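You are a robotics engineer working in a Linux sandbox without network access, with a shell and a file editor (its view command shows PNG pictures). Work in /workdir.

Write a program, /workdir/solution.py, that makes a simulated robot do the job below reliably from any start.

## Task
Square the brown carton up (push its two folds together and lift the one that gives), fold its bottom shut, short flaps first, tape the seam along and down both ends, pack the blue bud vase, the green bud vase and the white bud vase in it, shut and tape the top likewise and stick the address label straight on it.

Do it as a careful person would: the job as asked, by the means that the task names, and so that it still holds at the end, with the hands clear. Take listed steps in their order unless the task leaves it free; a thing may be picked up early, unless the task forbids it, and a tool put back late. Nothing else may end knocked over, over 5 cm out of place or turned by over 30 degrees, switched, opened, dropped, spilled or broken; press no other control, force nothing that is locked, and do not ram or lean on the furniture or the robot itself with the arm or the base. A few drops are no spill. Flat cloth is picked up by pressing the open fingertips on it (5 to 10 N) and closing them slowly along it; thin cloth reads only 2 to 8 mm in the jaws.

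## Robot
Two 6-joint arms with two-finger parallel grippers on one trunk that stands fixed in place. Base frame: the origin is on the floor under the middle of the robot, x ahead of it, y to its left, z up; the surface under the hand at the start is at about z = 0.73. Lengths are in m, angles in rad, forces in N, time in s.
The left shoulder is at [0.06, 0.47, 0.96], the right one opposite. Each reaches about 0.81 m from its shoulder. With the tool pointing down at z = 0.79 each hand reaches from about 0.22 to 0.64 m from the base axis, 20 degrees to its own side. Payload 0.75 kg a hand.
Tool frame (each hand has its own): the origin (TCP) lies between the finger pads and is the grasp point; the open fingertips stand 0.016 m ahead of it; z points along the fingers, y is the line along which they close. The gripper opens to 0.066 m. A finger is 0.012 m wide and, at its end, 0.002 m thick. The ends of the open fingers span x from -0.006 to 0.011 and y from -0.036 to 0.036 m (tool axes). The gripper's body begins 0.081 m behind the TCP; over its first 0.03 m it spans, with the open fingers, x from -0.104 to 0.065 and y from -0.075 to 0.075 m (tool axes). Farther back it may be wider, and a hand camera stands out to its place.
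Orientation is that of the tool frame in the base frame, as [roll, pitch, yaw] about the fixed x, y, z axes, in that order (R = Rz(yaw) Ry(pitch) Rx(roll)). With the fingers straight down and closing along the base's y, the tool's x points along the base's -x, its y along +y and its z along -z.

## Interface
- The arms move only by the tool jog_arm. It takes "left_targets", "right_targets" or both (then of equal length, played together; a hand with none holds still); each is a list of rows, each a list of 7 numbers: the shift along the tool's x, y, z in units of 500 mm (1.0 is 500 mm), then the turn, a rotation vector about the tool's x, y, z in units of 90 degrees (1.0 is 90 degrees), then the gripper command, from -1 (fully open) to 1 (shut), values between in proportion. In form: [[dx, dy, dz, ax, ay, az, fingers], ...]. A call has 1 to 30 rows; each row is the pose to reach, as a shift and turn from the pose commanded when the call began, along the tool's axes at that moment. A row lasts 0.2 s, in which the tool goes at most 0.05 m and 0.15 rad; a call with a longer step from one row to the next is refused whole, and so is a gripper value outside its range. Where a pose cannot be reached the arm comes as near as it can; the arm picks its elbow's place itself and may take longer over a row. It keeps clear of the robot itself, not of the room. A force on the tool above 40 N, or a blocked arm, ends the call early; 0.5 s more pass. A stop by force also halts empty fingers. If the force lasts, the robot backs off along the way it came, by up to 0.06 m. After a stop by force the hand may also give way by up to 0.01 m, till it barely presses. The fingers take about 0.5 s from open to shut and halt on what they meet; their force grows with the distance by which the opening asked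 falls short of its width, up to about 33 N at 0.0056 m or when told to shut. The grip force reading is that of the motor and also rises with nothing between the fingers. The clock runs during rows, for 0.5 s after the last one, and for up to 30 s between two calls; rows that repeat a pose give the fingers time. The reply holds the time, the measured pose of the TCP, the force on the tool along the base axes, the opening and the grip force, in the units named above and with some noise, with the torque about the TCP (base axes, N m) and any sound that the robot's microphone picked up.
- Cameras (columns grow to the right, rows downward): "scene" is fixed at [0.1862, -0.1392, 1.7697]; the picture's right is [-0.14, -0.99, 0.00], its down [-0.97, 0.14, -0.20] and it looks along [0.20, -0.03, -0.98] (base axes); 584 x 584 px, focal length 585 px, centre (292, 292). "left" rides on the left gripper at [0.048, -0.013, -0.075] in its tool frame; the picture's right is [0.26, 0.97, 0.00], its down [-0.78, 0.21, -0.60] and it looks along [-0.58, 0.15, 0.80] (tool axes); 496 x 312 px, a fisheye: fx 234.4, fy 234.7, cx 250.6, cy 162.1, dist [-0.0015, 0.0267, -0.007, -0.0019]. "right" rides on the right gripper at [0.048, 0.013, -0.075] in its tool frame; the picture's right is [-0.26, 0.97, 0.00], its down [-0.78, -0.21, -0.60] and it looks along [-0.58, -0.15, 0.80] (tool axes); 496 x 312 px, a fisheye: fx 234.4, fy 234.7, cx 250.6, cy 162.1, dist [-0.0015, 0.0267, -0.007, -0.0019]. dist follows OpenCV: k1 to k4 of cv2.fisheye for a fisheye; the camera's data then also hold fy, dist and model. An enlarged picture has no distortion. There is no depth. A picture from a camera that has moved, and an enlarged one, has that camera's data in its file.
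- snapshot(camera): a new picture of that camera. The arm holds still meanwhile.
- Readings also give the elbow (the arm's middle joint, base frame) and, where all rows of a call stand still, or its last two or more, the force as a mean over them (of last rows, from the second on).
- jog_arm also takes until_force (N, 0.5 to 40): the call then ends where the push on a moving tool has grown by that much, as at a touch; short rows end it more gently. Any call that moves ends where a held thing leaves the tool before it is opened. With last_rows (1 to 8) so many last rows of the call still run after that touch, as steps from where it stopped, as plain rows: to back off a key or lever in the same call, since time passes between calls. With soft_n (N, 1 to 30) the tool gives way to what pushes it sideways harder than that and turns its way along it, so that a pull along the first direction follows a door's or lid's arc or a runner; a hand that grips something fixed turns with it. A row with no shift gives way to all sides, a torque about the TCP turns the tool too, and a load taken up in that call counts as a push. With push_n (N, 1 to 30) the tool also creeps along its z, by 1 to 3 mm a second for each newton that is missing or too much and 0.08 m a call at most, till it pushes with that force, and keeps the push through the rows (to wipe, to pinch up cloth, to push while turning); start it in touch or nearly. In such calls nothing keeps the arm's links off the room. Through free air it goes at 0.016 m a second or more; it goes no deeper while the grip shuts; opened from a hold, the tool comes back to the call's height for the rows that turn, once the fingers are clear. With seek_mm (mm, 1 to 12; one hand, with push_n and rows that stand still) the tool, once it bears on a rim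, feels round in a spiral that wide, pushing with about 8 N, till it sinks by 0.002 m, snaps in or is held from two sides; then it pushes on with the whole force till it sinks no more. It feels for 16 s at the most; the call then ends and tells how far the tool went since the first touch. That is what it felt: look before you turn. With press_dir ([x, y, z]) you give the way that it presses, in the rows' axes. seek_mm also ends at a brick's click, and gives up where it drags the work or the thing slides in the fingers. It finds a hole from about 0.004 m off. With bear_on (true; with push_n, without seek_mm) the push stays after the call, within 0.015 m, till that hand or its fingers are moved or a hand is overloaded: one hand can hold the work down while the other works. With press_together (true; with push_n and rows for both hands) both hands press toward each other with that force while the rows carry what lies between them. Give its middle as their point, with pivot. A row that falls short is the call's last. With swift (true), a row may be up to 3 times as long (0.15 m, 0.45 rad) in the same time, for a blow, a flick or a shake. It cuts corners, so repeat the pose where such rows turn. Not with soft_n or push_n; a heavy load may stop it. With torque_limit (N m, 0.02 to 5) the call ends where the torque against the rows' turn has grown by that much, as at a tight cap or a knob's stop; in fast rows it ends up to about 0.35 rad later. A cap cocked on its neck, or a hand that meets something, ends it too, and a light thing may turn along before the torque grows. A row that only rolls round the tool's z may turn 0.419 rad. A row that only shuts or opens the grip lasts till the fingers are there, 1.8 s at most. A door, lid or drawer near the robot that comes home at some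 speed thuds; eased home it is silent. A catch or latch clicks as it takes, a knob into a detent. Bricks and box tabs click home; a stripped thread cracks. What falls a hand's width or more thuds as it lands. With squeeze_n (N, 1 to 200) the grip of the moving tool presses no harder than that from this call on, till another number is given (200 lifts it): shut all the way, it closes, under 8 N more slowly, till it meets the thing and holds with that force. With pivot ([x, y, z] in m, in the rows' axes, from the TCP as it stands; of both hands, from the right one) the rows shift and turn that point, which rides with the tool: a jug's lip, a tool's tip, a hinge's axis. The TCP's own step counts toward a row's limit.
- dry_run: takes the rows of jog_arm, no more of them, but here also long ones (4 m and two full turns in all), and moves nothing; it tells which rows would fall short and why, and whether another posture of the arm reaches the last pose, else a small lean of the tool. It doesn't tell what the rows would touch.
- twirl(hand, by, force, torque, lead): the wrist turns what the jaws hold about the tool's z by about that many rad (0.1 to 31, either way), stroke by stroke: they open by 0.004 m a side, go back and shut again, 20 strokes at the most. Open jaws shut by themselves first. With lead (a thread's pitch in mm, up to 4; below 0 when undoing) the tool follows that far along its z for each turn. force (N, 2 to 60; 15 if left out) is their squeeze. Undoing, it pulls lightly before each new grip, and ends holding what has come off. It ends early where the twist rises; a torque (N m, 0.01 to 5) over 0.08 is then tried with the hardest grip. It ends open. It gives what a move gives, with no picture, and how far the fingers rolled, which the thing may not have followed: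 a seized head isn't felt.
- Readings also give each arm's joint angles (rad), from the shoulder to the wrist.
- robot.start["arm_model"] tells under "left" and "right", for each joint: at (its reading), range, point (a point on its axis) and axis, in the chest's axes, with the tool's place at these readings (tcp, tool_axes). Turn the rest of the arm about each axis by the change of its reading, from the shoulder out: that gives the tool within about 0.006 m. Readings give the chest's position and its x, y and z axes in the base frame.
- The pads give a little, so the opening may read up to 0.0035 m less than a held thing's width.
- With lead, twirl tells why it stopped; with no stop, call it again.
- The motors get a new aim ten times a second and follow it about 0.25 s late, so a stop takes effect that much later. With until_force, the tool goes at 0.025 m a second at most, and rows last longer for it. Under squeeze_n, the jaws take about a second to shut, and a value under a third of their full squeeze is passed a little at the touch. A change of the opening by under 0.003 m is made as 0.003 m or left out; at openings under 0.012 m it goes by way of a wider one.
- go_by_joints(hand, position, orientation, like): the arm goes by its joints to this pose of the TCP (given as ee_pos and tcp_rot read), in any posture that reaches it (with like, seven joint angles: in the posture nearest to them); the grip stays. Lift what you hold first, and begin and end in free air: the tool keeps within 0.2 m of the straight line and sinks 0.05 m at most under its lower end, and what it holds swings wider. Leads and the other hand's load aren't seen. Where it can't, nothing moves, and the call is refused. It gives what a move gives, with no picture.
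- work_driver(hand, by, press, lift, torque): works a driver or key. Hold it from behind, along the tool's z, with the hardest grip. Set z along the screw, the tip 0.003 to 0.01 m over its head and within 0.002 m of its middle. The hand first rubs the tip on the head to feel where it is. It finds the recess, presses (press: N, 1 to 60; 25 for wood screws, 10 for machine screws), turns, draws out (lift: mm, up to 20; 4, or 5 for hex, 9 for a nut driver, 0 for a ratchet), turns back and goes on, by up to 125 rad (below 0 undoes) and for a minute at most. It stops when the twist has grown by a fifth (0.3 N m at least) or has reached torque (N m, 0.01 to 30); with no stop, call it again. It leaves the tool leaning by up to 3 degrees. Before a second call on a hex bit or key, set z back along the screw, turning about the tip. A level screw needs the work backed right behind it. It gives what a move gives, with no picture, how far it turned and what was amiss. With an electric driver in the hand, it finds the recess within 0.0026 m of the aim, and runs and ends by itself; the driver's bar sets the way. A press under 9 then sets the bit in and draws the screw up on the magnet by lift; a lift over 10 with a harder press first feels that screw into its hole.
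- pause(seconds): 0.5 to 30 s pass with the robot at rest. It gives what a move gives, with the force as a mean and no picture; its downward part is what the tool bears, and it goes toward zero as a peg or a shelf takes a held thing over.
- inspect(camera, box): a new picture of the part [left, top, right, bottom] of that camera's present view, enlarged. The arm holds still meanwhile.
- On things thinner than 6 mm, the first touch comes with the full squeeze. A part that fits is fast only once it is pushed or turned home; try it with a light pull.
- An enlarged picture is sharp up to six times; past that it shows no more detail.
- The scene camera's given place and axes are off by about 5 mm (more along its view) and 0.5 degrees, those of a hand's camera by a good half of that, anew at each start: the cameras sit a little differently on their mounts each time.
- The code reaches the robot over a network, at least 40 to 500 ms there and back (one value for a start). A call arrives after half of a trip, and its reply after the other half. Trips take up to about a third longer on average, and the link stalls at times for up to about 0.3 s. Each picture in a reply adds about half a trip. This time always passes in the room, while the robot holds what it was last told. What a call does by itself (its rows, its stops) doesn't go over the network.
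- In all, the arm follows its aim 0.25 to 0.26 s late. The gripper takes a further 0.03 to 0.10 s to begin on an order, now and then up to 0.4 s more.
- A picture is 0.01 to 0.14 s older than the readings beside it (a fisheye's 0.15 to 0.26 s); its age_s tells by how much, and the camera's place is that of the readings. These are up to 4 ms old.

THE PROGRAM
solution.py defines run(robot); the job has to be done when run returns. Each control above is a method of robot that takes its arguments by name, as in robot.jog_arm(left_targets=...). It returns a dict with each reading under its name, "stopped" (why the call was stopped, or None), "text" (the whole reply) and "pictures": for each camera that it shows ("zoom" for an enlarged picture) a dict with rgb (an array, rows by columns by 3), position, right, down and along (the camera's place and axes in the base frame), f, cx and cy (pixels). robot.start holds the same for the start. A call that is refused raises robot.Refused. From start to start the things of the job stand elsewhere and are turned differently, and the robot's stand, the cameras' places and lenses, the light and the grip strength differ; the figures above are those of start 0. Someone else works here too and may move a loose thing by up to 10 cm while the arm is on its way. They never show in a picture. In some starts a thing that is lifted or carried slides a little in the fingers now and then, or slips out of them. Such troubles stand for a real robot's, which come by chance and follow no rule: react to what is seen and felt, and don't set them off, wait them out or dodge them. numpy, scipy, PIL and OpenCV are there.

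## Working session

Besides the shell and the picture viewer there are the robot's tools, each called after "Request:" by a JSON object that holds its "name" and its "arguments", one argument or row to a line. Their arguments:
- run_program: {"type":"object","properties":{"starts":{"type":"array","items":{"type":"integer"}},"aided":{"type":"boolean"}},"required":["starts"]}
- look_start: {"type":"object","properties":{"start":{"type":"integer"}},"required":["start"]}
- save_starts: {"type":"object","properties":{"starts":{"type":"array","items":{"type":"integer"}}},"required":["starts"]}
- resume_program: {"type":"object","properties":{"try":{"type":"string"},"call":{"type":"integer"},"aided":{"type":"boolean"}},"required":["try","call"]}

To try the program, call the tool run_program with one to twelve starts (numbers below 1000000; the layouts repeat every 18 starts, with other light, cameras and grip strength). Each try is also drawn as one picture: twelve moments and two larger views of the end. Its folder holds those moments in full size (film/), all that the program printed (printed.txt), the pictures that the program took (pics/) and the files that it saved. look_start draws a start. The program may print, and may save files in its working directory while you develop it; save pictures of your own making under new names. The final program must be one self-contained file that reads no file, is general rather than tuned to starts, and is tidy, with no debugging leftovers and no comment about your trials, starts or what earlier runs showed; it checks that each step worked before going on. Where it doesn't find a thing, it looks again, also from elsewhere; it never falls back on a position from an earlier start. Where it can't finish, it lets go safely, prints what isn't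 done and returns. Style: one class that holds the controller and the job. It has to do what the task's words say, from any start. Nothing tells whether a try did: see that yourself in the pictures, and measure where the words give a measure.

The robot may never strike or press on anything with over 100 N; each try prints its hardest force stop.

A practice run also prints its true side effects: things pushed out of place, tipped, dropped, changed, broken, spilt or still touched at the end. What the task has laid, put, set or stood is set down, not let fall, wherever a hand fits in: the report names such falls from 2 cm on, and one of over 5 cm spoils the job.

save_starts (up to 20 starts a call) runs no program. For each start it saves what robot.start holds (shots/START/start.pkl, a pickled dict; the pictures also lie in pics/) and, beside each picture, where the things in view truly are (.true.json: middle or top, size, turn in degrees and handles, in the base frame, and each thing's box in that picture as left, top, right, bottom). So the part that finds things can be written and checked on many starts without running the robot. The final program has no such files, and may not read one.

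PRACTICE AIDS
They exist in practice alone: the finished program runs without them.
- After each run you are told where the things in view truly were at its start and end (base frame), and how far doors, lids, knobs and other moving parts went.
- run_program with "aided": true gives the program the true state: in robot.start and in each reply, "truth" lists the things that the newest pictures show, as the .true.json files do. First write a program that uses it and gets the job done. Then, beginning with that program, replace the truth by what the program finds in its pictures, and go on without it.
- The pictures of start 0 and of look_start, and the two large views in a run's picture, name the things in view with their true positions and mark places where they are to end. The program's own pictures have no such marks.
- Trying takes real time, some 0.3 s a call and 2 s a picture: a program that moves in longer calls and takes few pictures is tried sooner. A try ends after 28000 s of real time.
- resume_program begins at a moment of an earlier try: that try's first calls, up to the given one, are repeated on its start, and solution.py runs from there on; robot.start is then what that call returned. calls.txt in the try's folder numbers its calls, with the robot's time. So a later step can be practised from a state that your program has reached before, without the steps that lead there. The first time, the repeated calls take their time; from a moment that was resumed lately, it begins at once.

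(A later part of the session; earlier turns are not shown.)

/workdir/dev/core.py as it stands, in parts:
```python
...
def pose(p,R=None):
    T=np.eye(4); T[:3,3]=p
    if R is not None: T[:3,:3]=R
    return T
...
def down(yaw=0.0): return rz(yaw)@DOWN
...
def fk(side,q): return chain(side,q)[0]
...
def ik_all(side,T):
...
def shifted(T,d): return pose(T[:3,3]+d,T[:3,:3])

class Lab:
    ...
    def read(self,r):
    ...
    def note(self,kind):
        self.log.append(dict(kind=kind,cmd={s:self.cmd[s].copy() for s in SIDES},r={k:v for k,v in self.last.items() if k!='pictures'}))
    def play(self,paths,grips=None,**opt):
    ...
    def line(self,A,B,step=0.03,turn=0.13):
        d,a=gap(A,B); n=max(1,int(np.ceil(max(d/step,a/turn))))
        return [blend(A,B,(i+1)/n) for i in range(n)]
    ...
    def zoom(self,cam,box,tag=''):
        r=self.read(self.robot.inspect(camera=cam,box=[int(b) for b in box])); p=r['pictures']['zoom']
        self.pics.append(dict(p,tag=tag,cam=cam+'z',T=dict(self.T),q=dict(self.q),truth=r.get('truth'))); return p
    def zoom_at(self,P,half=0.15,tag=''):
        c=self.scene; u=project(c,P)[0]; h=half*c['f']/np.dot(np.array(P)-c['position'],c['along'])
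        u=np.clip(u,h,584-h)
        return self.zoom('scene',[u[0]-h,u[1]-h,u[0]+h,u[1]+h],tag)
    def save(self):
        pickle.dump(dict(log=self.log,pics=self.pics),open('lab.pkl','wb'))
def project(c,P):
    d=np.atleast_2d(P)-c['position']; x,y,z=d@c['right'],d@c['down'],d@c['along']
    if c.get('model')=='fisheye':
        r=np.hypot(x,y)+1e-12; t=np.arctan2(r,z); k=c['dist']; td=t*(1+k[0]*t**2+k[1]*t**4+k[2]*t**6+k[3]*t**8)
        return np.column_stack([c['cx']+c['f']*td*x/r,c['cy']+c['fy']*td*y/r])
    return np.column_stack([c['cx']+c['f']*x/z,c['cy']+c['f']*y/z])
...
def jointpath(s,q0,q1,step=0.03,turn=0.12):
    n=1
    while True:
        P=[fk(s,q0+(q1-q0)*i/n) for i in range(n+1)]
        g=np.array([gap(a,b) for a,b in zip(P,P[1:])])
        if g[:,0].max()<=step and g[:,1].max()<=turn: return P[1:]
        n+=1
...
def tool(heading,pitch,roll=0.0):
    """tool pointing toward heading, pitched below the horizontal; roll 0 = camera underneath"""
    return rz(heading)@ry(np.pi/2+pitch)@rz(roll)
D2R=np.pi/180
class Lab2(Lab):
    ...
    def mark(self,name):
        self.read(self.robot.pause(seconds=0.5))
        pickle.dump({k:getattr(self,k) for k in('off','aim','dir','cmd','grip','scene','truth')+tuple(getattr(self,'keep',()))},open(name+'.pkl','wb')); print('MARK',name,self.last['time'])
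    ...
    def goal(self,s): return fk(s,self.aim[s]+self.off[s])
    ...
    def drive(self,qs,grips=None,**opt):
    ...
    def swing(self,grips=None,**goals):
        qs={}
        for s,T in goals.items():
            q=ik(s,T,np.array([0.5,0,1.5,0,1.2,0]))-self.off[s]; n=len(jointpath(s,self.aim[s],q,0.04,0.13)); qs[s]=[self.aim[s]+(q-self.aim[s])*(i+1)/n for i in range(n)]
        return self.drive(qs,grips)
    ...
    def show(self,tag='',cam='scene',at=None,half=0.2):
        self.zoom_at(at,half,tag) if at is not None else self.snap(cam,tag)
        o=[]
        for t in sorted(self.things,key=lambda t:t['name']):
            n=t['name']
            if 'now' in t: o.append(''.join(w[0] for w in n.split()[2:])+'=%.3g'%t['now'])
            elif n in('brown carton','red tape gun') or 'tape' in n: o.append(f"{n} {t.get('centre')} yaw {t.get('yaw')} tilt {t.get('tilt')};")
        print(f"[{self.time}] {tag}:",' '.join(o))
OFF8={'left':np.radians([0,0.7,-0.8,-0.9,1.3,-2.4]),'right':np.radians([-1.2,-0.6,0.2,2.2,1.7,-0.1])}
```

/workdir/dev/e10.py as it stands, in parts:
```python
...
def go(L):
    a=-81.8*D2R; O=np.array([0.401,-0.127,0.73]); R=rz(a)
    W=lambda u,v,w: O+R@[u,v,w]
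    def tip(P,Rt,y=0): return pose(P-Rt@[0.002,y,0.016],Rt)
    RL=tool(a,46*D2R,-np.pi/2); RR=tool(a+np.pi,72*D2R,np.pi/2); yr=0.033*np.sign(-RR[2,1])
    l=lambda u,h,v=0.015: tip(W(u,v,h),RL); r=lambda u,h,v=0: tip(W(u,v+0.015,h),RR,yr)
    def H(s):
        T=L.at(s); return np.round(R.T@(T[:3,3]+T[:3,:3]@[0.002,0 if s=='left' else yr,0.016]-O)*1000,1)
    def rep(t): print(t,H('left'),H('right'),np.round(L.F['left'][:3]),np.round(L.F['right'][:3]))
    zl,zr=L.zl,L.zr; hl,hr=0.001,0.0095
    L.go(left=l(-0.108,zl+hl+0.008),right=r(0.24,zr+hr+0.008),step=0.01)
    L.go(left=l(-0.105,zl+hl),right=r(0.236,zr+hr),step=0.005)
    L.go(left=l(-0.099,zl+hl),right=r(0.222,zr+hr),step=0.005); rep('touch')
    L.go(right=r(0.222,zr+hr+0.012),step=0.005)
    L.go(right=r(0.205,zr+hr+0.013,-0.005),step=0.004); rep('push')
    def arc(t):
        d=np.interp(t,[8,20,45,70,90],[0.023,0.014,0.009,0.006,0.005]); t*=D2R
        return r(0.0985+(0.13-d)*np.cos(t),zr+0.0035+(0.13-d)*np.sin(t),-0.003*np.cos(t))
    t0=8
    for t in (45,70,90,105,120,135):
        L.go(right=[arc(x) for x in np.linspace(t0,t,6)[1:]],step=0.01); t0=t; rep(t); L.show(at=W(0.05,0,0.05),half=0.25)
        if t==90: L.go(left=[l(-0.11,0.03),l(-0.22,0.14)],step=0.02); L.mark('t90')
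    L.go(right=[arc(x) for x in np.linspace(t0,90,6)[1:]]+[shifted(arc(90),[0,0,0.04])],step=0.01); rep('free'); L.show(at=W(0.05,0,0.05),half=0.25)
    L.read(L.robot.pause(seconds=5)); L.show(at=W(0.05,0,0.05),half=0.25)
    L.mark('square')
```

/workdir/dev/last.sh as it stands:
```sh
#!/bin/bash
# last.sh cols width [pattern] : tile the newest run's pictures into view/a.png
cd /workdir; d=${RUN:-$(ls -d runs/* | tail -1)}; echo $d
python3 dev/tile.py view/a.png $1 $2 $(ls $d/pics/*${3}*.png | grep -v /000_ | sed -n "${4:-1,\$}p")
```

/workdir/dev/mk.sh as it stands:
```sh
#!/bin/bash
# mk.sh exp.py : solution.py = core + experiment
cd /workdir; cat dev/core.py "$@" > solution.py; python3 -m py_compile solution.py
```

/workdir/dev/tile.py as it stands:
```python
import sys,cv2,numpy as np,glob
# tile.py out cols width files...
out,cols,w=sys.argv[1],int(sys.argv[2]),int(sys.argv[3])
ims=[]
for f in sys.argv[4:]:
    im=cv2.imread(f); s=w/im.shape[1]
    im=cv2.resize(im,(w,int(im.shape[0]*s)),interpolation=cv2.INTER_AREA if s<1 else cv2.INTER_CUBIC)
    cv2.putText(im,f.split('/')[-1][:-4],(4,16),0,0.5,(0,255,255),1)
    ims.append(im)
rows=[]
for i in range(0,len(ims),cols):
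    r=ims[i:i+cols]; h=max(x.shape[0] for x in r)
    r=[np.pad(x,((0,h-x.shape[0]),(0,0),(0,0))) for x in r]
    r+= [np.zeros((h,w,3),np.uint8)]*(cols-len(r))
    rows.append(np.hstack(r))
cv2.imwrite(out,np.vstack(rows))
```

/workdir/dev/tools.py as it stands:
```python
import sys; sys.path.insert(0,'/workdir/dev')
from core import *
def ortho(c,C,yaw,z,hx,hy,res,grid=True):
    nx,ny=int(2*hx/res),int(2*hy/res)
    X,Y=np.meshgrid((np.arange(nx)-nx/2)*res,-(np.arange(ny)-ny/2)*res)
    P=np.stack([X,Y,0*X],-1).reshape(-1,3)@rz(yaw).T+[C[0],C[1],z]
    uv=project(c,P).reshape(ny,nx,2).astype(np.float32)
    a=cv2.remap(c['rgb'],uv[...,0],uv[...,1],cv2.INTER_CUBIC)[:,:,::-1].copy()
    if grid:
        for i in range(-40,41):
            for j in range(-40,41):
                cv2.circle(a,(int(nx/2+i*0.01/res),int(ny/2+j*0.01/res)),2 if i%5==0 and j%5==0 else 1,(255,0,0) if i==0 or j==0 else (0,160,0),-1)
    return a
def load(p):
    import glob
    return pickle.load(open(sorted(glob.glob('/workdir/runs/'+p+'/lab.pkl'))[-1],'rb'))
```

Request:
{"name": "resume_program", "arguments": {
  "try": "017_start8",
  "call": 8,
  "aided": true
}}

```text
start 8: the program ran to its end; ended at 46 s after 24 calls; force stops 1, the hardest at 40 N; side effects: none; picture: runs/019_start8/film.png
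truly, at the start (base frame, m): brown carton middle [0.401, -0.127, 0.732], turned -82.0 degrees; bud vase middle [0.348, 0.215, 0.777], turned 75.0 degrees; brown carton inside top [0.359, -0.133, 0.798], turned -82.0 degrees; bud vase middle [0.331, 0.12, 0.777], turned 75.0 degrees; bud vase middle [0.42, 0.15, 0.777], turned 75.0 degrees; address label middle [0.538, 0.106, 0.805], turned -89.0 degrees; brown carton left wall middle [0.396, -0.092, 0.738], turned to 2.0 degrees (shut 90.0, open 0.0); brown carton front bottom flap middle [0.321, -0.138, 0.732], turned to 0.0 degrees (shut 90.0, open 0.0); brown carton left bottom flap middle [0.319, -0.103, 0.738], turned to 0.0 degrees (shut 90.0, open 0.0); brown carton back wall middle [0.42, -0.255, 0.74], turned to 178.0 degrees (shut 90.0, open 0.0); brown carton back bottom flap middle [0.339, -0.267, 0.74], turned to 0.0 degrees (shut 90.0, open 0.0); brown carton left top flap middle [0.473, -0.081, 0.738], turned to 0.0 degrees (shut 90.0, open 0.0); brown carton front top flap middle [0.482, -0.115, 0.732], turned to 0.0 degrees (shut 90.0, open 0.0); vase board middle [0.377, 0.157, 0.736], turned -105.0 degrees; brown carton back top flap middle [0.5, -0.244, 0.74], turned to 0.0 degrees (shut 90.0, open 0.0); label feeder middle [0.57, 0.106, 0.767], turned -89.0 degrees
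truly, at the end (base frame, m): brown carton middle [0.407, -0.106, 0.732], turned -78.0 degrees; bud vase middle [0.348, 0.215, 0.777], turned 75.0 degrees; brown carton inside top [0.366, -0.115, 0.799], turned -78.0 degrees; bud vase middle [0.331, 0.12, 0.777], turned 75.0 degrees; bud vase middle [0.42, 0.15, 0.777], turned 75.0 degrees; address label middle [0.538, 0.106, 0.805], turned -89.0 degrees; vase board middle [0.377, 0.157, 0.736], turned -105.0 degrees; brown carton back wall middle [0.433, -0.233, 0.74], turned to 178.0 degrees (shut 90.0, open 0.0); brown carton back top flap middle [0.513, -0.217, 0.74], turned to 0.2 degrees (shut 90.0, open 0.0); brown carton back bottom flap middle [0.354, -0.25, 0.74], turned to 0.2 degrees (shut 90.0, open 0.0); label feeder middle [0.57, 0.106, 0.767], turned -89.0 degrees; brown carton left wall middle [0.4, -0.072, 0.738], turned to 2.0 degrees (shut 90.0, open 0.0); brown carton front top flap middle [0.486, -0.089, 0.732], turned to -0.0 degrees (shut 90.0, open 0.0); brown carton front bottom flap middle [0.327, -0.123, 0.732], turned to -0.0 degrees (shut 90.0, open 0.0); brown carton left top flap middle [0.475, -0.056, 0.738], turned to 0.0 degrees (shut 90.0, open 0.0); brown carton left bottom flap middle [0.324, -0.088, 0.738], turned to 0.0 degrees (shut 90.0, open 0.0)
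truly, parts that move: brown carton left wall turns from 90 (shut) to 0 (open) degrees: 2 at the start, 2 to 2.1 on the way, 2 at the end; brown carton front bottom flap turns from 90 (shut) to 0 (open) degrees: 0 at the start, 0 to 0 on the way, -0 at the end; brown carton left bottom flap turns from 90 (shut) to 0 (open) degrees: 0 at the start, 0 to 0 on the way, 0 at the end; brown carton back wall turns from 90 (shut) to 0 (open) degrees: 178 at the start, 178 to 178 on the way, 178 at the end; brown carton back bottom flap turns from 90 (shut) to 0 (open) degrees: 0 at the start, 0 to 0.2 on the way, 0.2 at the end; brown carton left top flap turns from 90 (shut) to 0 (open) degrees: 0 at the start, 0 to 0 on the way, 0 at the end; brown carton front top flap turns from 90 (shut) to 0 (open) degrees: 0 at the start, 0 to 0 on the way, -0 at the end; brown carton back top flap turns from 90 (shut) to 0 (open) degrees: 0 at the start, 0 to 0.2 on the way, 0.2 at the end
touch [-98.2  18.8   5.8] [225.4  14.7  11.3] [-9. 13. 11.] [-8. -5.  6.]
push [-97.5  19.2   6.5] [217.8  10.5  19.7] [-7. 12. 13.] [16. -6. -7.]
45 [-97.2  21.    8.7] [206.7  15.8  89.1] [-6. 16. 17.] [  0. -16.  -6.]
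[20.7] : brown carton [0.4, -0.112, 0.755] yaw -82.0 tilt 14; bbf=0 btf=0 bw=178 fbf=0 ftf=0 lbf=0 ltf=0 lw=2.1
70 [-97.7  23.1  10.2] [195.3  28.7 123.5] [-6. 16. 20.] [  4. -33.  -2.]
[23.4] : brown carton [0.405, -0.109, 0.766] yaw -79.0 tilt 20; bbf=0 btf=0 bw=178 fbf=0 ftf=0 lbf=0 ltf=0 lw=2.1
   >> ['stops so far: 1, the hardest at 40 N', 'stopped in row 4 (right hand): the force on the tool passed its limit at 40 N (the readings are from after the stop); the commanded pose is now the measured one']
90 [-97.5  24.   11.5] [195.2  35.7 129.7] [1. 0. 2.] [6. 1. 1.]
[24.7] : brown carton [0.408, -0.109, 0.768] yaw -78.0 tilt 21; bbf=0 btf=0 bw=178 fbf=0 ftf=0 lbf=0 ltf=0 lw=2
   >> ['stops so far: 1, the hardest at 40 N']
MARK t90 28.5
   >> ['stops so far: 1, the hardest at 40 N']
105 [-225.4   21.   152.5] [ 64.3  17.9 136. ] [ 7. -6. -6.] [-12. -10.   1.]
[32.1] : brown carton [0.407, -0.106, 0.732] yaw -78.0 tilt 0; bbf=0.2 btf=0.2 bw=178 fbf=-0 ftf=-0 lbf=0 ltf=0 lw=2
   >> ['stops so far: 1, the hardest at 40 N']
120 [-225.6   20.5  152.2] [ 34.9  18.9 124.8] [ 7. -6. -7.] [-11. -10.   1.]
[33.9] : brown carton [0.407, -0.106, 0.732] yaw -78.0 tilt 0; bbf=0.2 btf=0.2 bw=178 fbf=-0 ftf=-0 lbf=0 ltf=0 lw=2
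   >> ['stops so far: 1, the hardest at 40 N']
135 [-225.5   20.6  153.1] [  8.9  19.6 105.1] [ 6. -6. -6.] [-11. -12.   2.]
[35.5] : brown carton [0.407, -0.106, 0.732] yaw -78.0 tilt 0; bbf=0.2 btf=0.2 bw=178 fbf=-0 ftf=-0 lbf=0 ltf=0 lw=2
   >> ['stops so far: 1, the hardest at 40 N']
free [-225.9   20.3  153.4] [ 97.1  15.7 175.9] [ 5. -5. -6.] [-1. -0. -8.]
[39.2] : brown carton [0.407, -0.106, 0.732] yaw -78.0 tilt 0; bbf=0.2 btf=0.2 bw=178 fbf=-0 ftf=-0 lbf=0 ltf=0 lw=2
[44.9] : brown carton [0.407, -0.106, 0.732] yaw -78.0 tilt 0; bbf=0.2 btf=0.2 bw=178 fbf=-0 ftf=-0 lbf=0 ltf=0 lw=2
MARK square 46.1
```

```bash
cd /workdir && ls runs/019_start8/film runs/019_start8/pics; python3 -c "
import cv2,glob
f=sorted(glob.glob('runs/019_start8/pics/*zoom.png'))[0]
a=cv2.imread(f); g=sorted(glob.glob('runs/019_start8/film/*.png'))[2]; b=cv2.imread(g); print(b.shape)
b=cv2.resize(b[int(b.shape[0]*.25):int(b.shape[0]*.75),int(b.shape[1]*.25):int(b.shape[1]*.62)],None,fx=2,fy=2); b=cv2.resize(b,(int(b.shape[1]*584/b.shape[0]),584))
cv2.imwrite('view/a.png',cv2.hconcat([a,b]))"
```

```text
runs/019_start8/film:
00_11s.png
01_16s.png
02_16s.png
03_23s.png
04_28s.png
05_28s.png
06_34s.png
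07_34s.png
08_39s.png
09_45s.png
10_45s.png
11_46s.png

runs/019_start8/pics:
020_zoom.json
020_zoom.png
023_zoom.json
023_zoom.png
025_zoom.json
025_zoom.png
030_zoom.json
030_zoom.png
033_zoom.json
033_zoom.png
035_zoom.json
035_zoom.png
038_zoom.json
038_zoom.png
041_zoom.json
041_zoom.png
(400, 640, 3)
```

View /workdir/view/a.png

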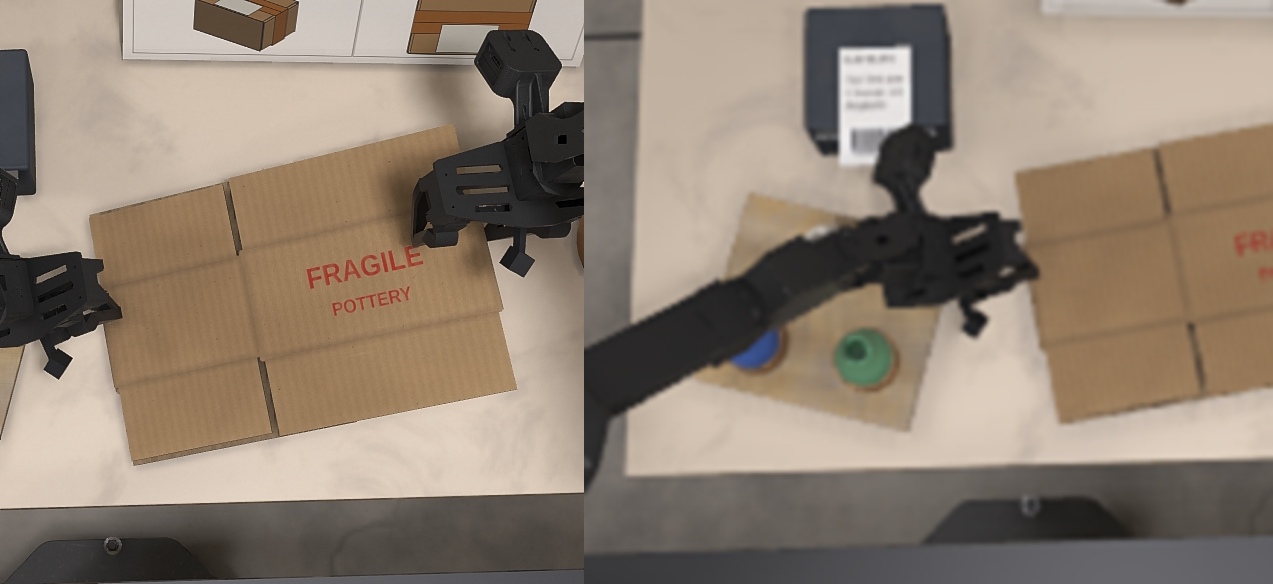

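```bash
cd /workdir && cat > dev/an7.py <<'EOF'
from tools import *
ims=[]
for s in range(18):
    c=pickle.load(open(f'/workdir/shots/{s}/start.pkl','rb'))['pictures']['scene']
    a=ortho(c,[0.47,-0.15],-np.pi/2,0.73,0.65,0.36,0.003,False)
    px=lambda x,y:(int((0.5-y)/0.003),int((0.83-x)/0.003))
    for y in(0.4,0.2,0,-0.2,-0.4): cv2.line(a,px(0.83,y),px(0.11,y),(0,255,255) if y==0 else (0,160,0),1)
    for x in(0.2,0.4,0.6): cv2.line(a,px(x,0.5),px(x,-0.8),(0,160,0),1)
    cv2.putText(a,str(s),(5,20),0,0.6,(0,255,255),2); ims.append(a)
cv2.imwrite('/workdir/view/a.png',np.vstack([np.hstack(ims[i:i+3]) for i in range(0,18,3)]))
EOF
cd dev && python3 an7.py
```

```text
(no output)
```

View /workdir/view/a.png

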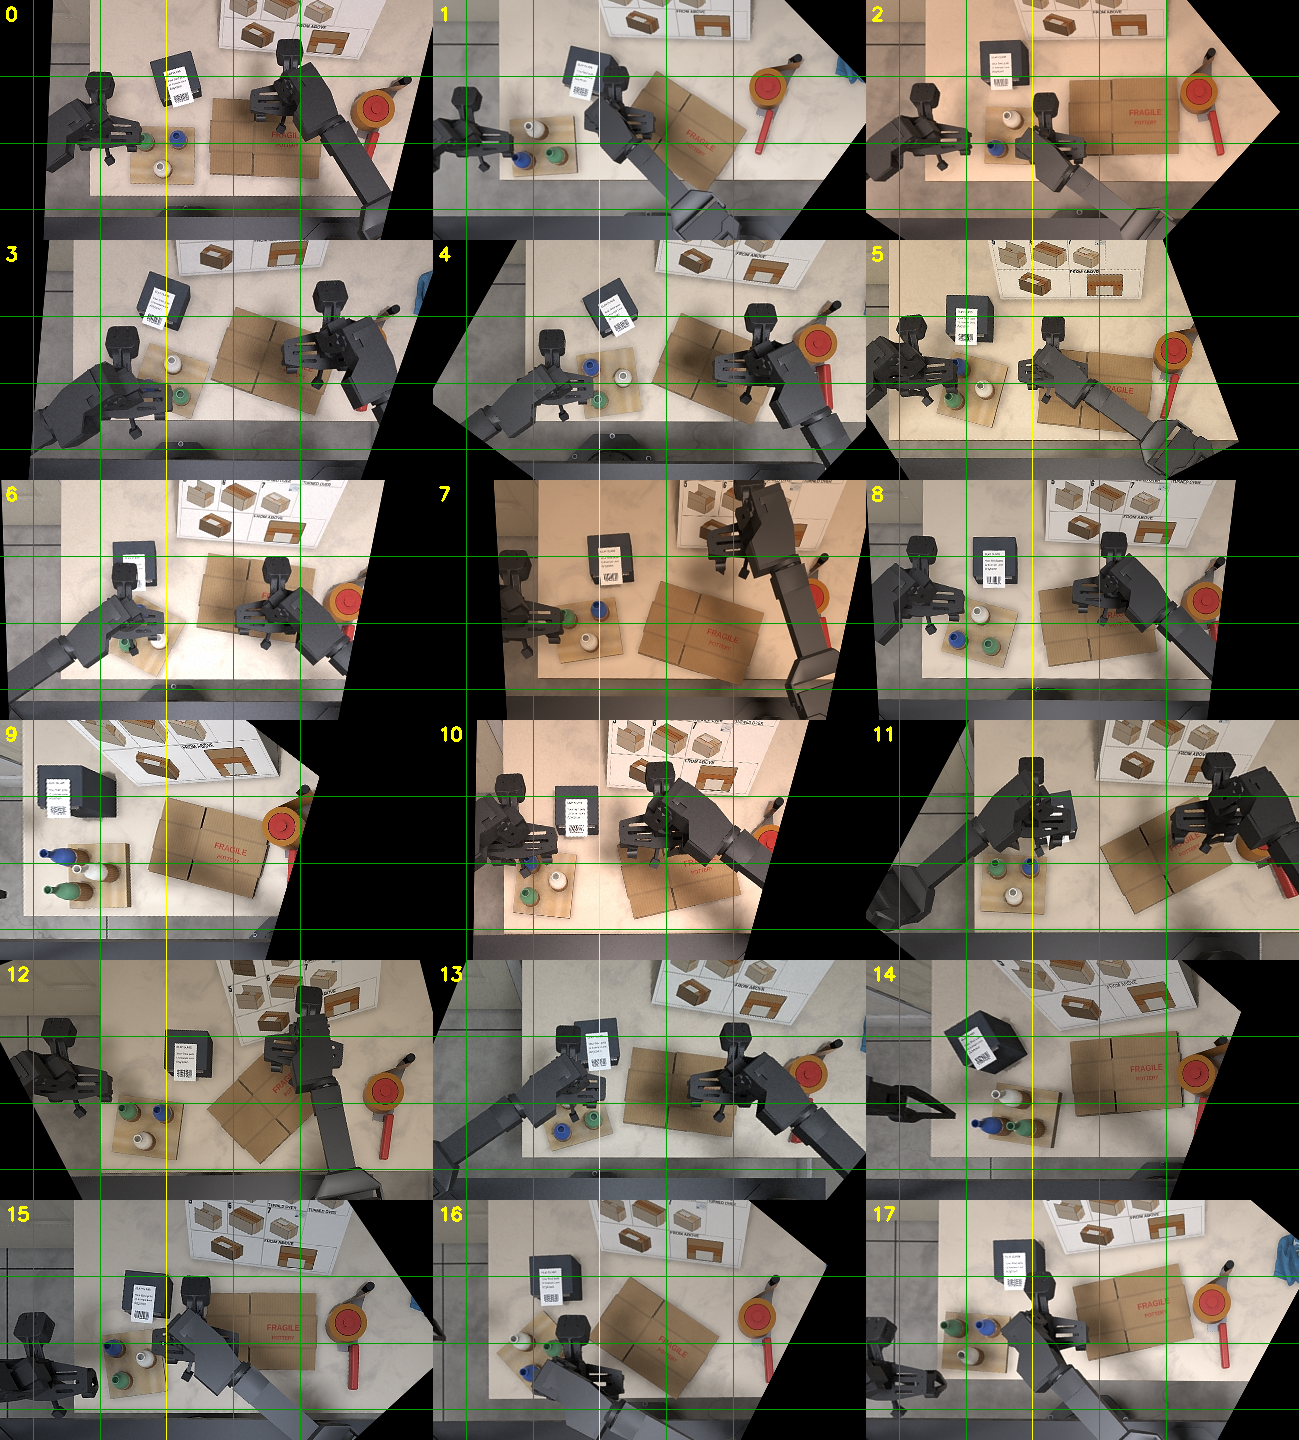

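```bash
cd /workdir
cat > dev/e11.py <<'EOF'
def run(robot):
    L=Lab2(robot,OFF8)
    try: go(L)
    finally: L.save()
def go(L):
    L.swing(left=pose([0.3,0.42,1.0],down()))
    L.zoom_at([0.41,-0.19,0.73],0.22,'carton')
    C=np.array([0.42,-0.17,0.95])
    for g,h,p,ro in [(-1,60,0,0),(-1,60,0,45),(-1,60,0,90),(-1,60,0,135),(-1,60,0,170),(-1,60,40,90),(-1,60,40,0),(-1,60,0,-45),(-1,60,0,-90),(-1,60,0,-135),(1,60,0,-90),(1,60,0,-45),(1,60,0,0),(1,60,0,45),(1,60,0,170),(1,60,45,170),(1,60,85,170)]:
        R=tool(h*D2R,p*D2R,ro*D2R); T=pose(C+R[:,2]*0.07,R)
        L.go(right=T,grips=dict(right=g),step=0.04,turn=0.13)
        L.zoom_at(C,0.16,str(g))
EOF
dev/mk.sh dev/e11.py
```

```text
(no output)
```

Request:
{"name": "run_program", "arguments": {
  "starts": [8]
}}

```text
start 8: the program crashed; ended at 19 s after 16 calls; force stops 0; side effects: none; picture: runs/020_start8/film.png
truly, at the start (base frame, m): brown carton middle [0.401, -0.127, 0.732], turned -82.0 degrees; bud vase middle [0.348, 0.215, 0.777], turned 75.0 degrees; brown carton inside top [0.359, -0.133, 0.798], turned -82.0 degrees; bud vase middle [0.331, 0.12, 0.777], turned 75.0 degrees; bud vase middle [0.42, 0.15, 0.777], turned 75.0 degrees; address label middle [0.538, 0.106, 0.805], turned -89.0 degrees; brown carton left wall middle [0.396, -0.092, 0.738], turned to 2.0 degrees (shut 90.0, open 0.0); brown carton front bottom flap middle [0.321, -0.138, 0.732], turned to 0.0 degrees (shut 90.0, open 0.0); brown carton left bottom flap middle [0.319, -0.103, 0.738], turned to 0.0 degrees (shut 90.0, open 0.0); brown carton back wall middle [0.42, -0.255, 0.74], turned to 178.0 degrees (shut 90.0, open 0.0); brown carton back bottom flap middle [0.339, -0.267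, 0.74], turned to 0.0 degrees (shut 90.0, open 0.0); brown carton left top flap middle [0.473, -0.081, 0.738], turned to 0.0 degrees (shut 90.0, open 0.0); brown carton front top flap middle [0.482, -0.115, 0.732], turned to 0.0 degrees (shut 90.0, open 0.0); vase board middle [0.377, 0.157, 0.736], turned -105.0 degrees; brown carton back top flap middle [0.5, -0.244, 0.74], turned to 0.0 degrees (shut 90.0, open 0.0); label feeder middle [0.57, 0.106, 0.767], turned -89.0 degrees
truly, at the end (base frame, m): brown carton middle [0.401, -0.127, 0.732], turned -82.0 degrees; bud vase middle [0.348, 0.215, 0.777], turned 75.0 degrees; brown carton inside top [0.359, -0.133, 0.798], turned -82.0 degrees; bud vase middle [0.331, 0.12, 0.777], turned 75.0 degrees; bud vase middle [0.42, 0.15, 0.777], turned 75.0 degrees; address label middle [0.538, 0.106, 0.805], turned -89.0 degrees; brown carton left wall middle [0.396, -0.092, 0.738], turned to 2.0 degrees (shut 90.0, open 0.0); brown carton back wall middle [0.42, -0.255, 0.74], turned to 178.0 degrees (shut 90.0, open 0.0); brown carton front top flap middle [0.482, -0.115, 0.732], turned to 0.0 degrees (shut 90.0, open 0.0); brown carton left top flap middle [0.473, -0.081, 0.738], turned to 0.0 degrees (shut 90.0, open 0.0); brown carton front bottom flap middle [0.321, -0.138, 0.732], turned to 0.0 degrees (shut 90.0, open 0.0); brown carton left bottom flap middle [0.319, -0.103, 0.738], turned to 0.0 degrees (shut 90.0, open 0.0); brown carton back top flap middle [0.5, -0.244, 0.74], turned to 0.0 degrees (shut 90.0, open 0.0); brown carton back bottom flap middle [0.339, -0.267, 0.74], turned to 0.0 degrees (shut 90.0, open 0.0); leaflet middle [0.734, -0.25, 0.863], turned -93.0 degrees; label feeder middle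 [0.57, 0.106, 0.767], turned -89.0 degrees
truly, parts that move: brown carton left wall turns from 90 (shut) to 0 (open) degrees: 2 at the start, 2 to 2 on the way, 2 at the end; brown carton front bottom flap turns from 90 (shut) to 0 (open) degrees: 0 at the start, 0 to 0 on the way, 0 at the end; brown carton left bottom flap turns from 90 (shut) to 0 (open) degrees: 0 at the start, 0 to 0 on the way, 0 at the end; brown carton back wall turns from 90 (shut) to 0 (open) degrees: 178 at the start, 178 to 178 on the way, 178 at the end; brown carton back bottom flap turns from 90 (shut) to 0 (open) degrees: 0 at the start, 0 to 0 on the way, 0 at the end; brown carton left top flap turns from 90 (shut) to 0 (open) degrees: 0 at the start, 0 to 0 on the way, 0 at the end; brown carton front top flap turns from 90 (shut) to 0 (open) degrees: 0 at the start, 0 to 0 on the way, 0 at the end; brown carton back top flap turns from 90 (shut) to 0 (open) degrees: 0 at the start, 0 to 0 on the way, 0 at the end
   >> ["right hand out of reach, approached as far as the arm can: row 9 (row 9: the arm can't take that pose from this posture; short by 0.006 m and 0.017 rad)"]
Traceback (most recent call last):
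  File "solution.py", line 228, in run
    try: go(L)
         ~~^^^
  File "solution.py", line 236, in go
    L.go(right=T,grips=dict(right=g),step=0.04,turn=0.13)
    ~~~~^^^^^^^^^^^^^^^^^^^^^^^^^^^^^^^^^^^^^^^^^^^^^^^^^
  File "solution.py", line 208, in go
    qs[s]=self.joints(s,p)
          ~~~~~~~~~~~^^^^^
  File "solution.py", line 181, in joints
    if n is None or (n-self.off[s]<QMIN).any() or (n-self.off[s]>QMAX).any(): raise RuntimeError(f'{s} cannot reach {T[:3,3]} {n}')
                                                                              ^^^^^^^^^^^^^^^^^^^^^^^^^^^^^^^^^^^^^^^^^^^^^^^^^^^^^
RuntimeError: right cannot reach [ 0.4509 -0.1165  0.9275] [ 0.6078  0.3297  2.1094  2.501   0.5956 -3.1364]
```

```bash
cd /workdir && cat > dev/e11.py <<'EOF'
def run(robot):
    L=Lab2(robot,OFF8)
    try: go(L)
    finally: L.save()
def go(L):
    L.swing(left=pose([0.3,0.42,1.0],down()))
    L.zoom_at([0.41,-0.19,0.73],0.22,'carton')
    C=np.array([0.42,-0.17,0.95])
    for g in(-1,1):
      for h,p,ro in [(45,0,0),(45,0,45),(45,0,90),(45,0,135),(45,40,90),(45,40,0),(45,80,0),(45,40,-90),(45,0,-135),(45,0,-90),(45,0,-45)]:
        R=tool(h*D2R,p*D2R,ro*D2R); T=pose(C+R[:,2]*0.07,R)
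        q=min(ik_all('right',T),key=lambda q:abs(q[3]))-L.off['right']
        n=len(jointpath('right',L.aim['right'],q,0.04,0.13)); q0=L.aim['right']
        L.drive({'right':[q0+(q-q0)*(i+1)/n for i in range(n)]},dict(right=g))
        L.zoom_at(C,0.16,str(g))
EOF
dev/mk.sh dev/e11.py
```

```text
(no output)
```

Request:
{"name": "run_program", "arguments": {
  "starts": [8],
  "aided": true
}}

```text
start 8: the program ran to its end; ended at 61 s after 46 calls; force stops 0; side effects: none; picture: runs/021_start8/film.png
truly, at the start (base frame, m): brown carton middle [0.401, -0.127, 0.732], turned -82.0 degrees; bud vase middle [0.348, 0.215, 0.777], turned 75.0 degrees; brown carton inside top [0.359, -0.133, 0.798], turned -82.0 degrees; bud vase middle [0.331, 0.12, 0.777], turned 75.0 degrees; bud vase middle [0.42, 0.15, 0.777], turned 75.0 degrees; address label middle [0.538, 0.106, 0.805], turned -89.0 degrees; brown carton left wall middle [0.396, -0.092, 0.738], turned to 2.0 degrees (shut 90.0, open 0.0); brown carton front bottom flap middle [0.321, -0.138, 0.732], turned to 0.0 degrees (shut 90.0, open 0.0); brown carton left bottom flap middle [0.319, -0.103, 0.738], turned to 0.0 degrees (shut 90.0, open 0.0); brown carton back wall middle [0.42, -0.255, 0.74], turned to 178.0 degrees (shut 90.0, open 0.0); brown carton back bottom flap middle [0.339, -0.267, 0.74], turned to 0.0 degrees (shut 90.0, open 0.0); brown carton left top flap middle [0.473, -0.081, 0.738], turned to 0.0 degrees (shut 90.0, open 0.0); brown carton front top flap middle [0.482, -0.115, 0.732], turned to 0.0 degrees (shut 90.0, open 0.0); vase board middle [0.377, 0.157, 0.736], turned -105.0 degrees; brown carton back top flap middle [0.5, -0.244, 0.74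], turned to 0.0 degrees (shut 90.0, open 0.0); label feeder middle [0.57, 0.106, 0.767], turned -89.0 degrees
truly, at the end (base frame, m): brown carton middle [0.401, -0.127, 0.732], turned -82.0 degrees; bud vase middle [0.348, 0.215, 0.777], turned 75.0 degrees; brown carton inside top [0.359, -0.133, 0.798], turned -82.0 degrees; bud vase middle [0.331, 0.12, 0.777], turned 75.0 degrees; bud vase middle [0.42, 0.15, 0.777], turned 75.0 degrees; address label middle [0.538, 0.106, 0.805], turned -89.0 degrees; brown carton left top flap middle [0.473, -0.081, 0.738], turned to 0.0 degrees (shut 90.0, open 0.0); brown carton front top flap middle [0.482, -0.115, 0.732], turned to 0.0 degrees (shut 90.0, open 0.0); brown carton left wall middle [0.396, -0.092, 0.738], turned to 2.0 degrees (shut 90.0, open 0.0); brown carton back top flap middle [0.5, -0.244, 0.74], turned to 0.0 degrees (shut 90.0, open 0.0); brown carton back wall middle [0.42, -0.255, 0.74], turned to 178.0 degrees (shut 90.0, open 0.0); brown carton left bottom flap middle [0.319, -0.103, 0.738], turned to 0.0 degrees (shut 90.0, open 0.0); brown carton front bottom flap middle [0.321, -0.138, 0.732], turned to 0.0 degrees (shut 90.0, open 0.0); brown carton back bottom flap middle [0.339, -0.267, 0.74], turned to 0.0 degrees (shut 90.0, open 0.0); label feeder middle [0.57, 0.106, 0.767], turned -89.0 degrees; leaflet middle [0.734, -0.25, 0.863], turned -93.0 degrees
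truly, parts that move: brown carton left wall turns from 90 (shut) to 0 (open) degrees: 2 at the start, 2 to 2 on the way, 2 at the end; brown carton front bottom flap turns from 90 (shut) to 0 (open) degrees: 0 at the start, 0 to 0 on the way, 0 at the end; brown carton left bottom flap turns from 90 (shut) to 0 (open) degrees: 0 at the start, 0 to 0 on the way, 0 at the end; brown carton back wall turns from 90 (shut) to 0 (open) degrees: 178 at the start, 178 to 178 on the way, 178 at the end; brown carton back bottom flap turns from 90 (shut) to 0 (open) degrees: 0 at the start, 0 to 0 on the way, 0 at the end; brown carton left top flap turns from 90 (shut) to 0 (open) degrees: 0 at the start, 0 to 0 on the way, 0 at the end; brown carton front top flap turns from 90 (shut) to 0 (open) degrees: 0 at the start, 0 to 0 on the way, 0 at the end; brown carton back top flap turns from 90 (shut) to 0 (open) degrees: 0 at the start, 0 to 0 on the way, 0 at the end
```

```bash
cd /workdir && dev/last.sh 4 340 zoom '2,9' 
```

```text
runs/021_start8
```

View /workdir/view/a.png

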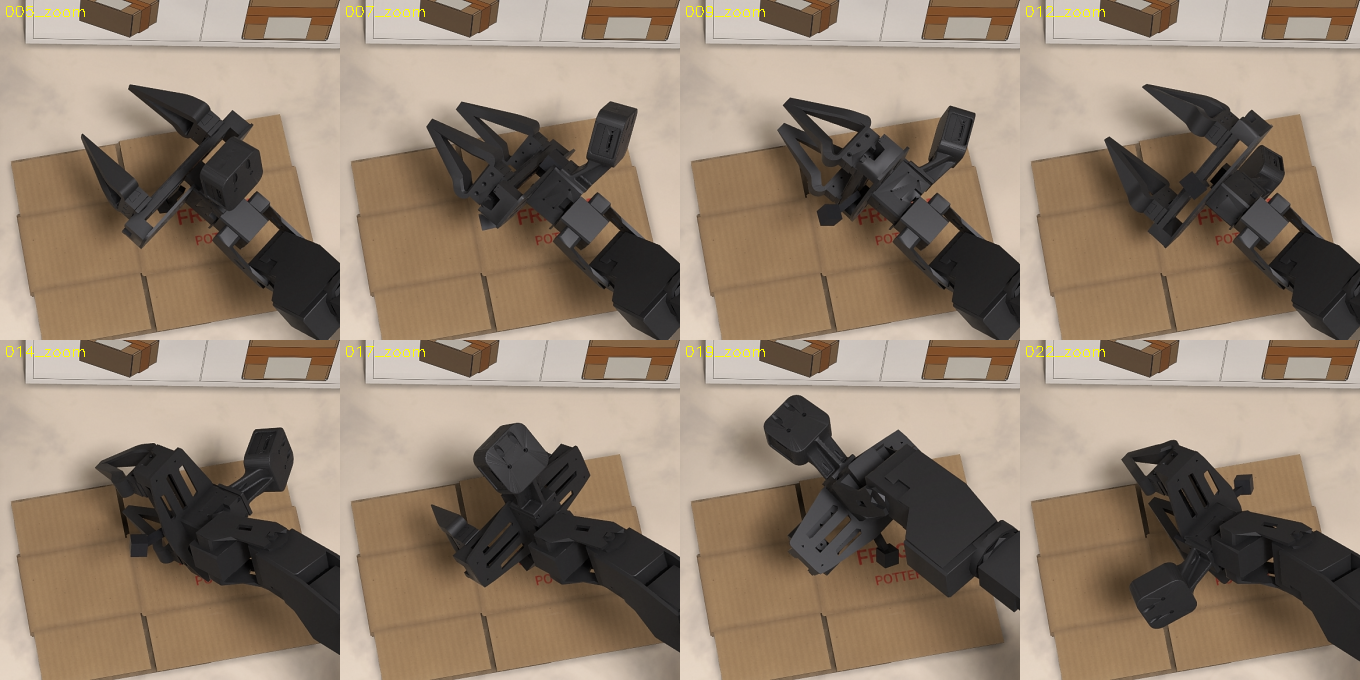

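```bash
cd /workdir && cat > dev/an8.py <<'EOF'
from tools import *
from scipy.optimize import minimize
D=load('021_start8'); P=[p for p in D['pics'] if p['tag'] in('-1','1')]
for p in P:
    g=p['rgb'].astype(float); m=((g[...,0]-g[...,2])<18)&(g.mean(2)<135)|(g.mean(2)<35)
    p['m']=cv2.morphologyEx(m.astype(np.uint8),cv2.MORPH_CLOSE,np.ones((3,3)))
    p['X']=fk('right',p['q']['right']+OFF8['right'])
def carve(G,ps,d,slack=0):
    n=np.zeros(len(G),int)
    for p in ps:
        X=p['X']; uv=np.round(project(p,G@X[:3,:3].T+X[:3,3]+d)).astype(int); ins=(uv>=0).all(1)&(uv<584).all(1)
        n[ins]+=1-p['m'][uv[ins,1],uv[ins,0]]
    return n<=slack
def grid(r): return np.stack(np.meshgrid(np.arange(-.12,.08,r),np.arange(-.09,.09,r),np.arange(-.2,.025,r),indexing='ij'),-1)
G=grid(0.005).reshape(-1,3); op=[p for p in P if p['tag']=='-1']; G=G[carve(G,op,np.zeros(3),3)]
res=minimize(lambda d:-carve(G,op,d/1000).sum(),np.zeros(3),method='Nelder-Mead',options=dict(initial_simplex=np.vstack([np.zeros(3),np.eye(3)*5]),xatol=.3)); d=res.x/1000; print(d,res.fun)
rows=[]
for tag in('-1','1'):
    g=grid(0.002); V=carve(g.reshape(-1,3),[p for p in P if p['tag']==tag],d,1).reshape(g.shape[:3]); np.save(f'/workdir/dev/hull{tag}.npy',V)
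    ims=[]
    for ax,(a0,b0) in((1,(-.12,-.2)),(0,(-.09,-.2))):
        a=V.sum(ax).astype(float); a=np.where(a>0,200-np.clip(a*5,0,160),255).astype(np.uint8); a=cv2.cvtColor(cv2.resize(a,None,fx=5,fy=5,interpolation=0),cv2.COLOR_GRAY2BGR)
        for k in range(-20,10,2):
            c=(0,0,255) if k==0 else (0,170,0)
            x=int((k/100-b0)/.002*5)+2; y=int((k/100-a0)/.002*5)+2
            cv2.line(a,(x,0),(x,999),c,1); cv2.line(a,(0,y),(999,y),c,1); cv2.putText(a,str(k),(x,10),0,.35,(255,0,0)); cv2.putText(a,str(k),(0,y),0,.35,(255,0,0))
        ims.append(a)
    rows.append(np.vstack(ims))
cv2.imwrite('/workdir/view/a.png',np.hstack(rows))
EOF
cd dev && python3 an8.py
```

```text
[ 0.0221 -0.0185 -0.0845] -4337.0
```

View /workdir/view/a.png

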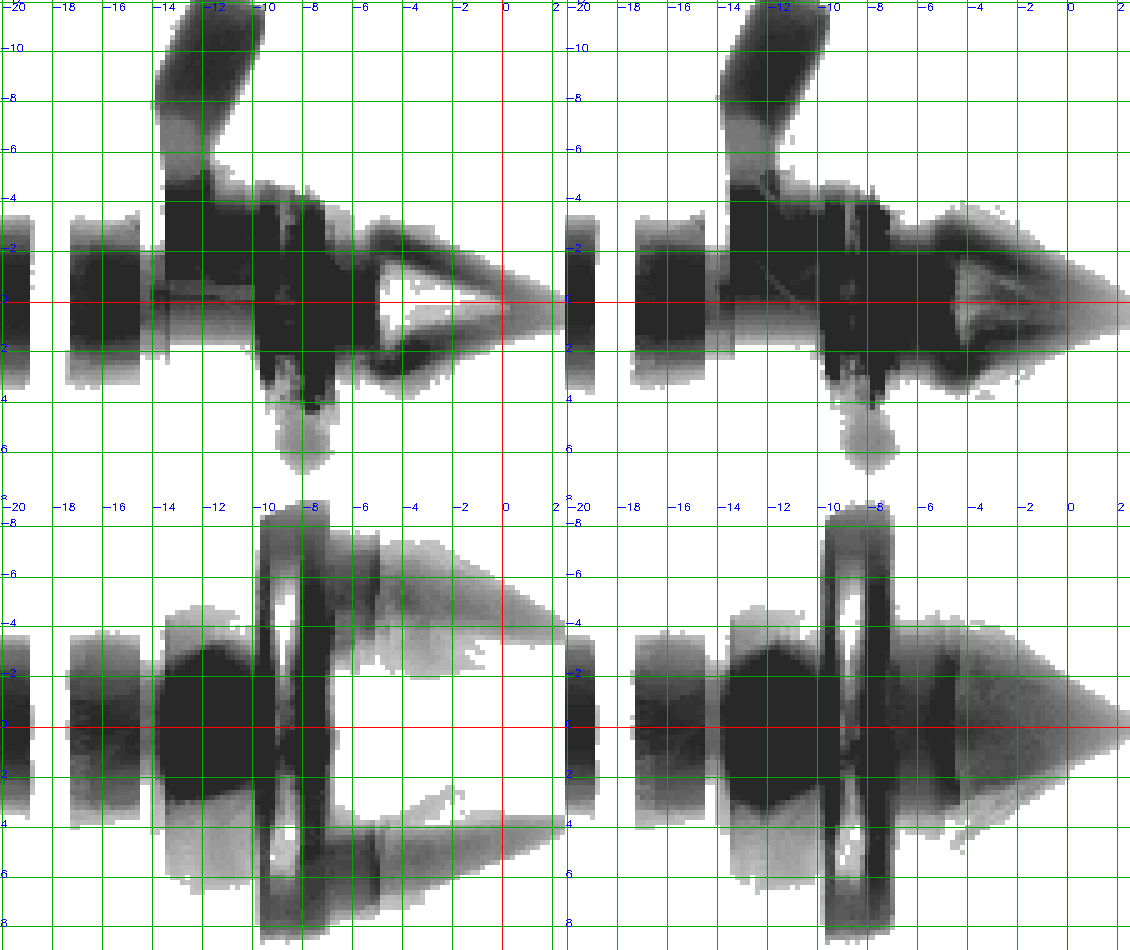

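```bash
cd /workdir && python3 - <<'EOF'
s=open('dev/an8.py').read()
a=s.index('res=minimize'); b=s.index('rows=[]')
s=s[:a]+'''B=np.array([P[0]['right'],P[0]['down']])
res=minimize(lambda d:-carve(G,op,d@B/1000).sum(),np.zeros(2),method='Nelder-Mead',options=dict(initial_simplex=np.vstack([np.zeros(2),np.eye(2)*5]),xatol=.3)); d=res.x@B/1000; print(d,res.fun)
'''+s[b:].replace("d,1).reshape","d,0).reshape")+'''
V=np.load('/workdir/dev/hull1.npy'); g=grid(0.002)
for k in range(V.shape[2]-1,0,-3):
    p=g[:,:,k][V[:,:,k]]*1000
    if len(p): 
        e=p[np.abs(p[:,1])>55]; h=p[p[:,0]<-50]; c=p[p[:,0]>42]
        print('z %4.0f x %4.0f %4.0f y %4.0f %4.0f'%(p[0,2],p[:,0].min(),p[:,0].max(),p[:,1].min(),p[:,1].max()),'ends x %4.0f %4.0f'%(e[:,0].min(),e[:,0].max()) if len(e) else '','hous y %4.0f %4.0f'%(h[:,1].min(),h[:,1].max()) if len(h) else '','cam y %4.0f %4.0f'%(c[:,1].min(),c[:,1].max()) if len(c) else '')
'''
open('dev/an8.py','w').write(s)
EOF
cd dev && python3 an8.py
```

```text
[ 0.0009 -0.0027  0.0002] -3830.0
z   12 x   -2    8 y   -2    4   
z    6 x   -6   10 y   -6    6   
z    0 x  -10   12 y  -10   10   
z   -6 x  -12   14 y  -14   12   
z  -12 x  -14   18 y  -16   16   
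z  -18 x  -16   20 y  -20   24   
z  -24 x  -18   20 y  -24   24   
z  -30 x  -20   22 y  -28   26   
z  -36 x  -22   24 y  -30   24   
z  -42 x  -24   26 y  -32   36   
z  -48 x  -26   30 y  -34   28   
z  -54 x  -28   30 y  -34   30   
z  -60 x  -28   28 y  -32   32   
z  -66 x  -26   26 y  -32   32   
z  -72 x  -26   56 y  -72   72 ends x  -12   10  cam y    8   20
z  -78 x  -38   60 y  -76   76 ends x  -22   20  cam y    4   24
z  -84 x  -40   58 y  -78   76 ends x  -20   20  cam y    6   24
z  -90 x  -40   52 y  -76   76 ends x  -20   20  cam y   10   18
z  -96 x -106   26 y  -74   78 ends x  -26   20 hous y  -18   12 
z -102 x -110   14 y  -30   30  hous y  -26   22 
z -108 x -112   14 y  -30   34  hous y  -30   24 
z -114 x -112   14 y  -32   26  hous y  -28   26 
z -120 x -110   14 y  -32   28  hous y  -26   28 
z -126 x -100   14 y  -34   28  hous y  -24   28 
z -132 x  -86   16 y  -20   20  hous y  -20   20 
z -138 x  -16   16 y  -20   16   
z -144 x  -28   28 y  -26   28   
z -150 x  -28   28 y  -28   28   
z -156 x  -28   28 y  -28   28   
z -162 x  -28   28 y  -30   28   
z -180 x  -28   18 y  -16   18   
z -186 x  -30   30 y  -30   30   
z -192 x  -30   30 y  -32   30   
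z -198 x  -30   30 y  -32   30   
```

```bash
cd /workdir
python3 - <<'EOF'
s=open('dev/e10.py').read()
s=s.replace("RL=tool(a,46*D2R,-np.pi/2)","RL=tool(a,60*D2R,0)").replace("hl,hr=0.001,0.0095","hl,hr=-0.001,0.0085").replace("v=0.015:","v=0:").replace("v+0.015","v")
s=s.replace("    L.go(left=l(-0.108,zl+hl+0.008),right=r(0.24,zr+hr+0.008),step=0.01)\n","""    L.go(left=shifted(L.goal('left'),[0,0,0.12])); L.swing(left=l(-0.11,0.12)); L.go(left=l(-0.108,0.015)); L.go(left=l(-0.108,-0.003),step=0.004); rep('table'); zl=L.zl=H('left')[2]/1000; L.mark('down')
    L.go(left=l(-0.108,zl+hl+0.008),right=r(0.24,zr+hr+0.008),step=0.01)
""")
s=s.replace("rep('push')\n","rep('push'); L.show(cam='right')\n    if L.truth['brown carton back wall']['now']>176: return\n")
open('dev/e10.py','w').write(s)
EOF
dev/mk.sh dev/e10.py
```

```text
(no output)
```

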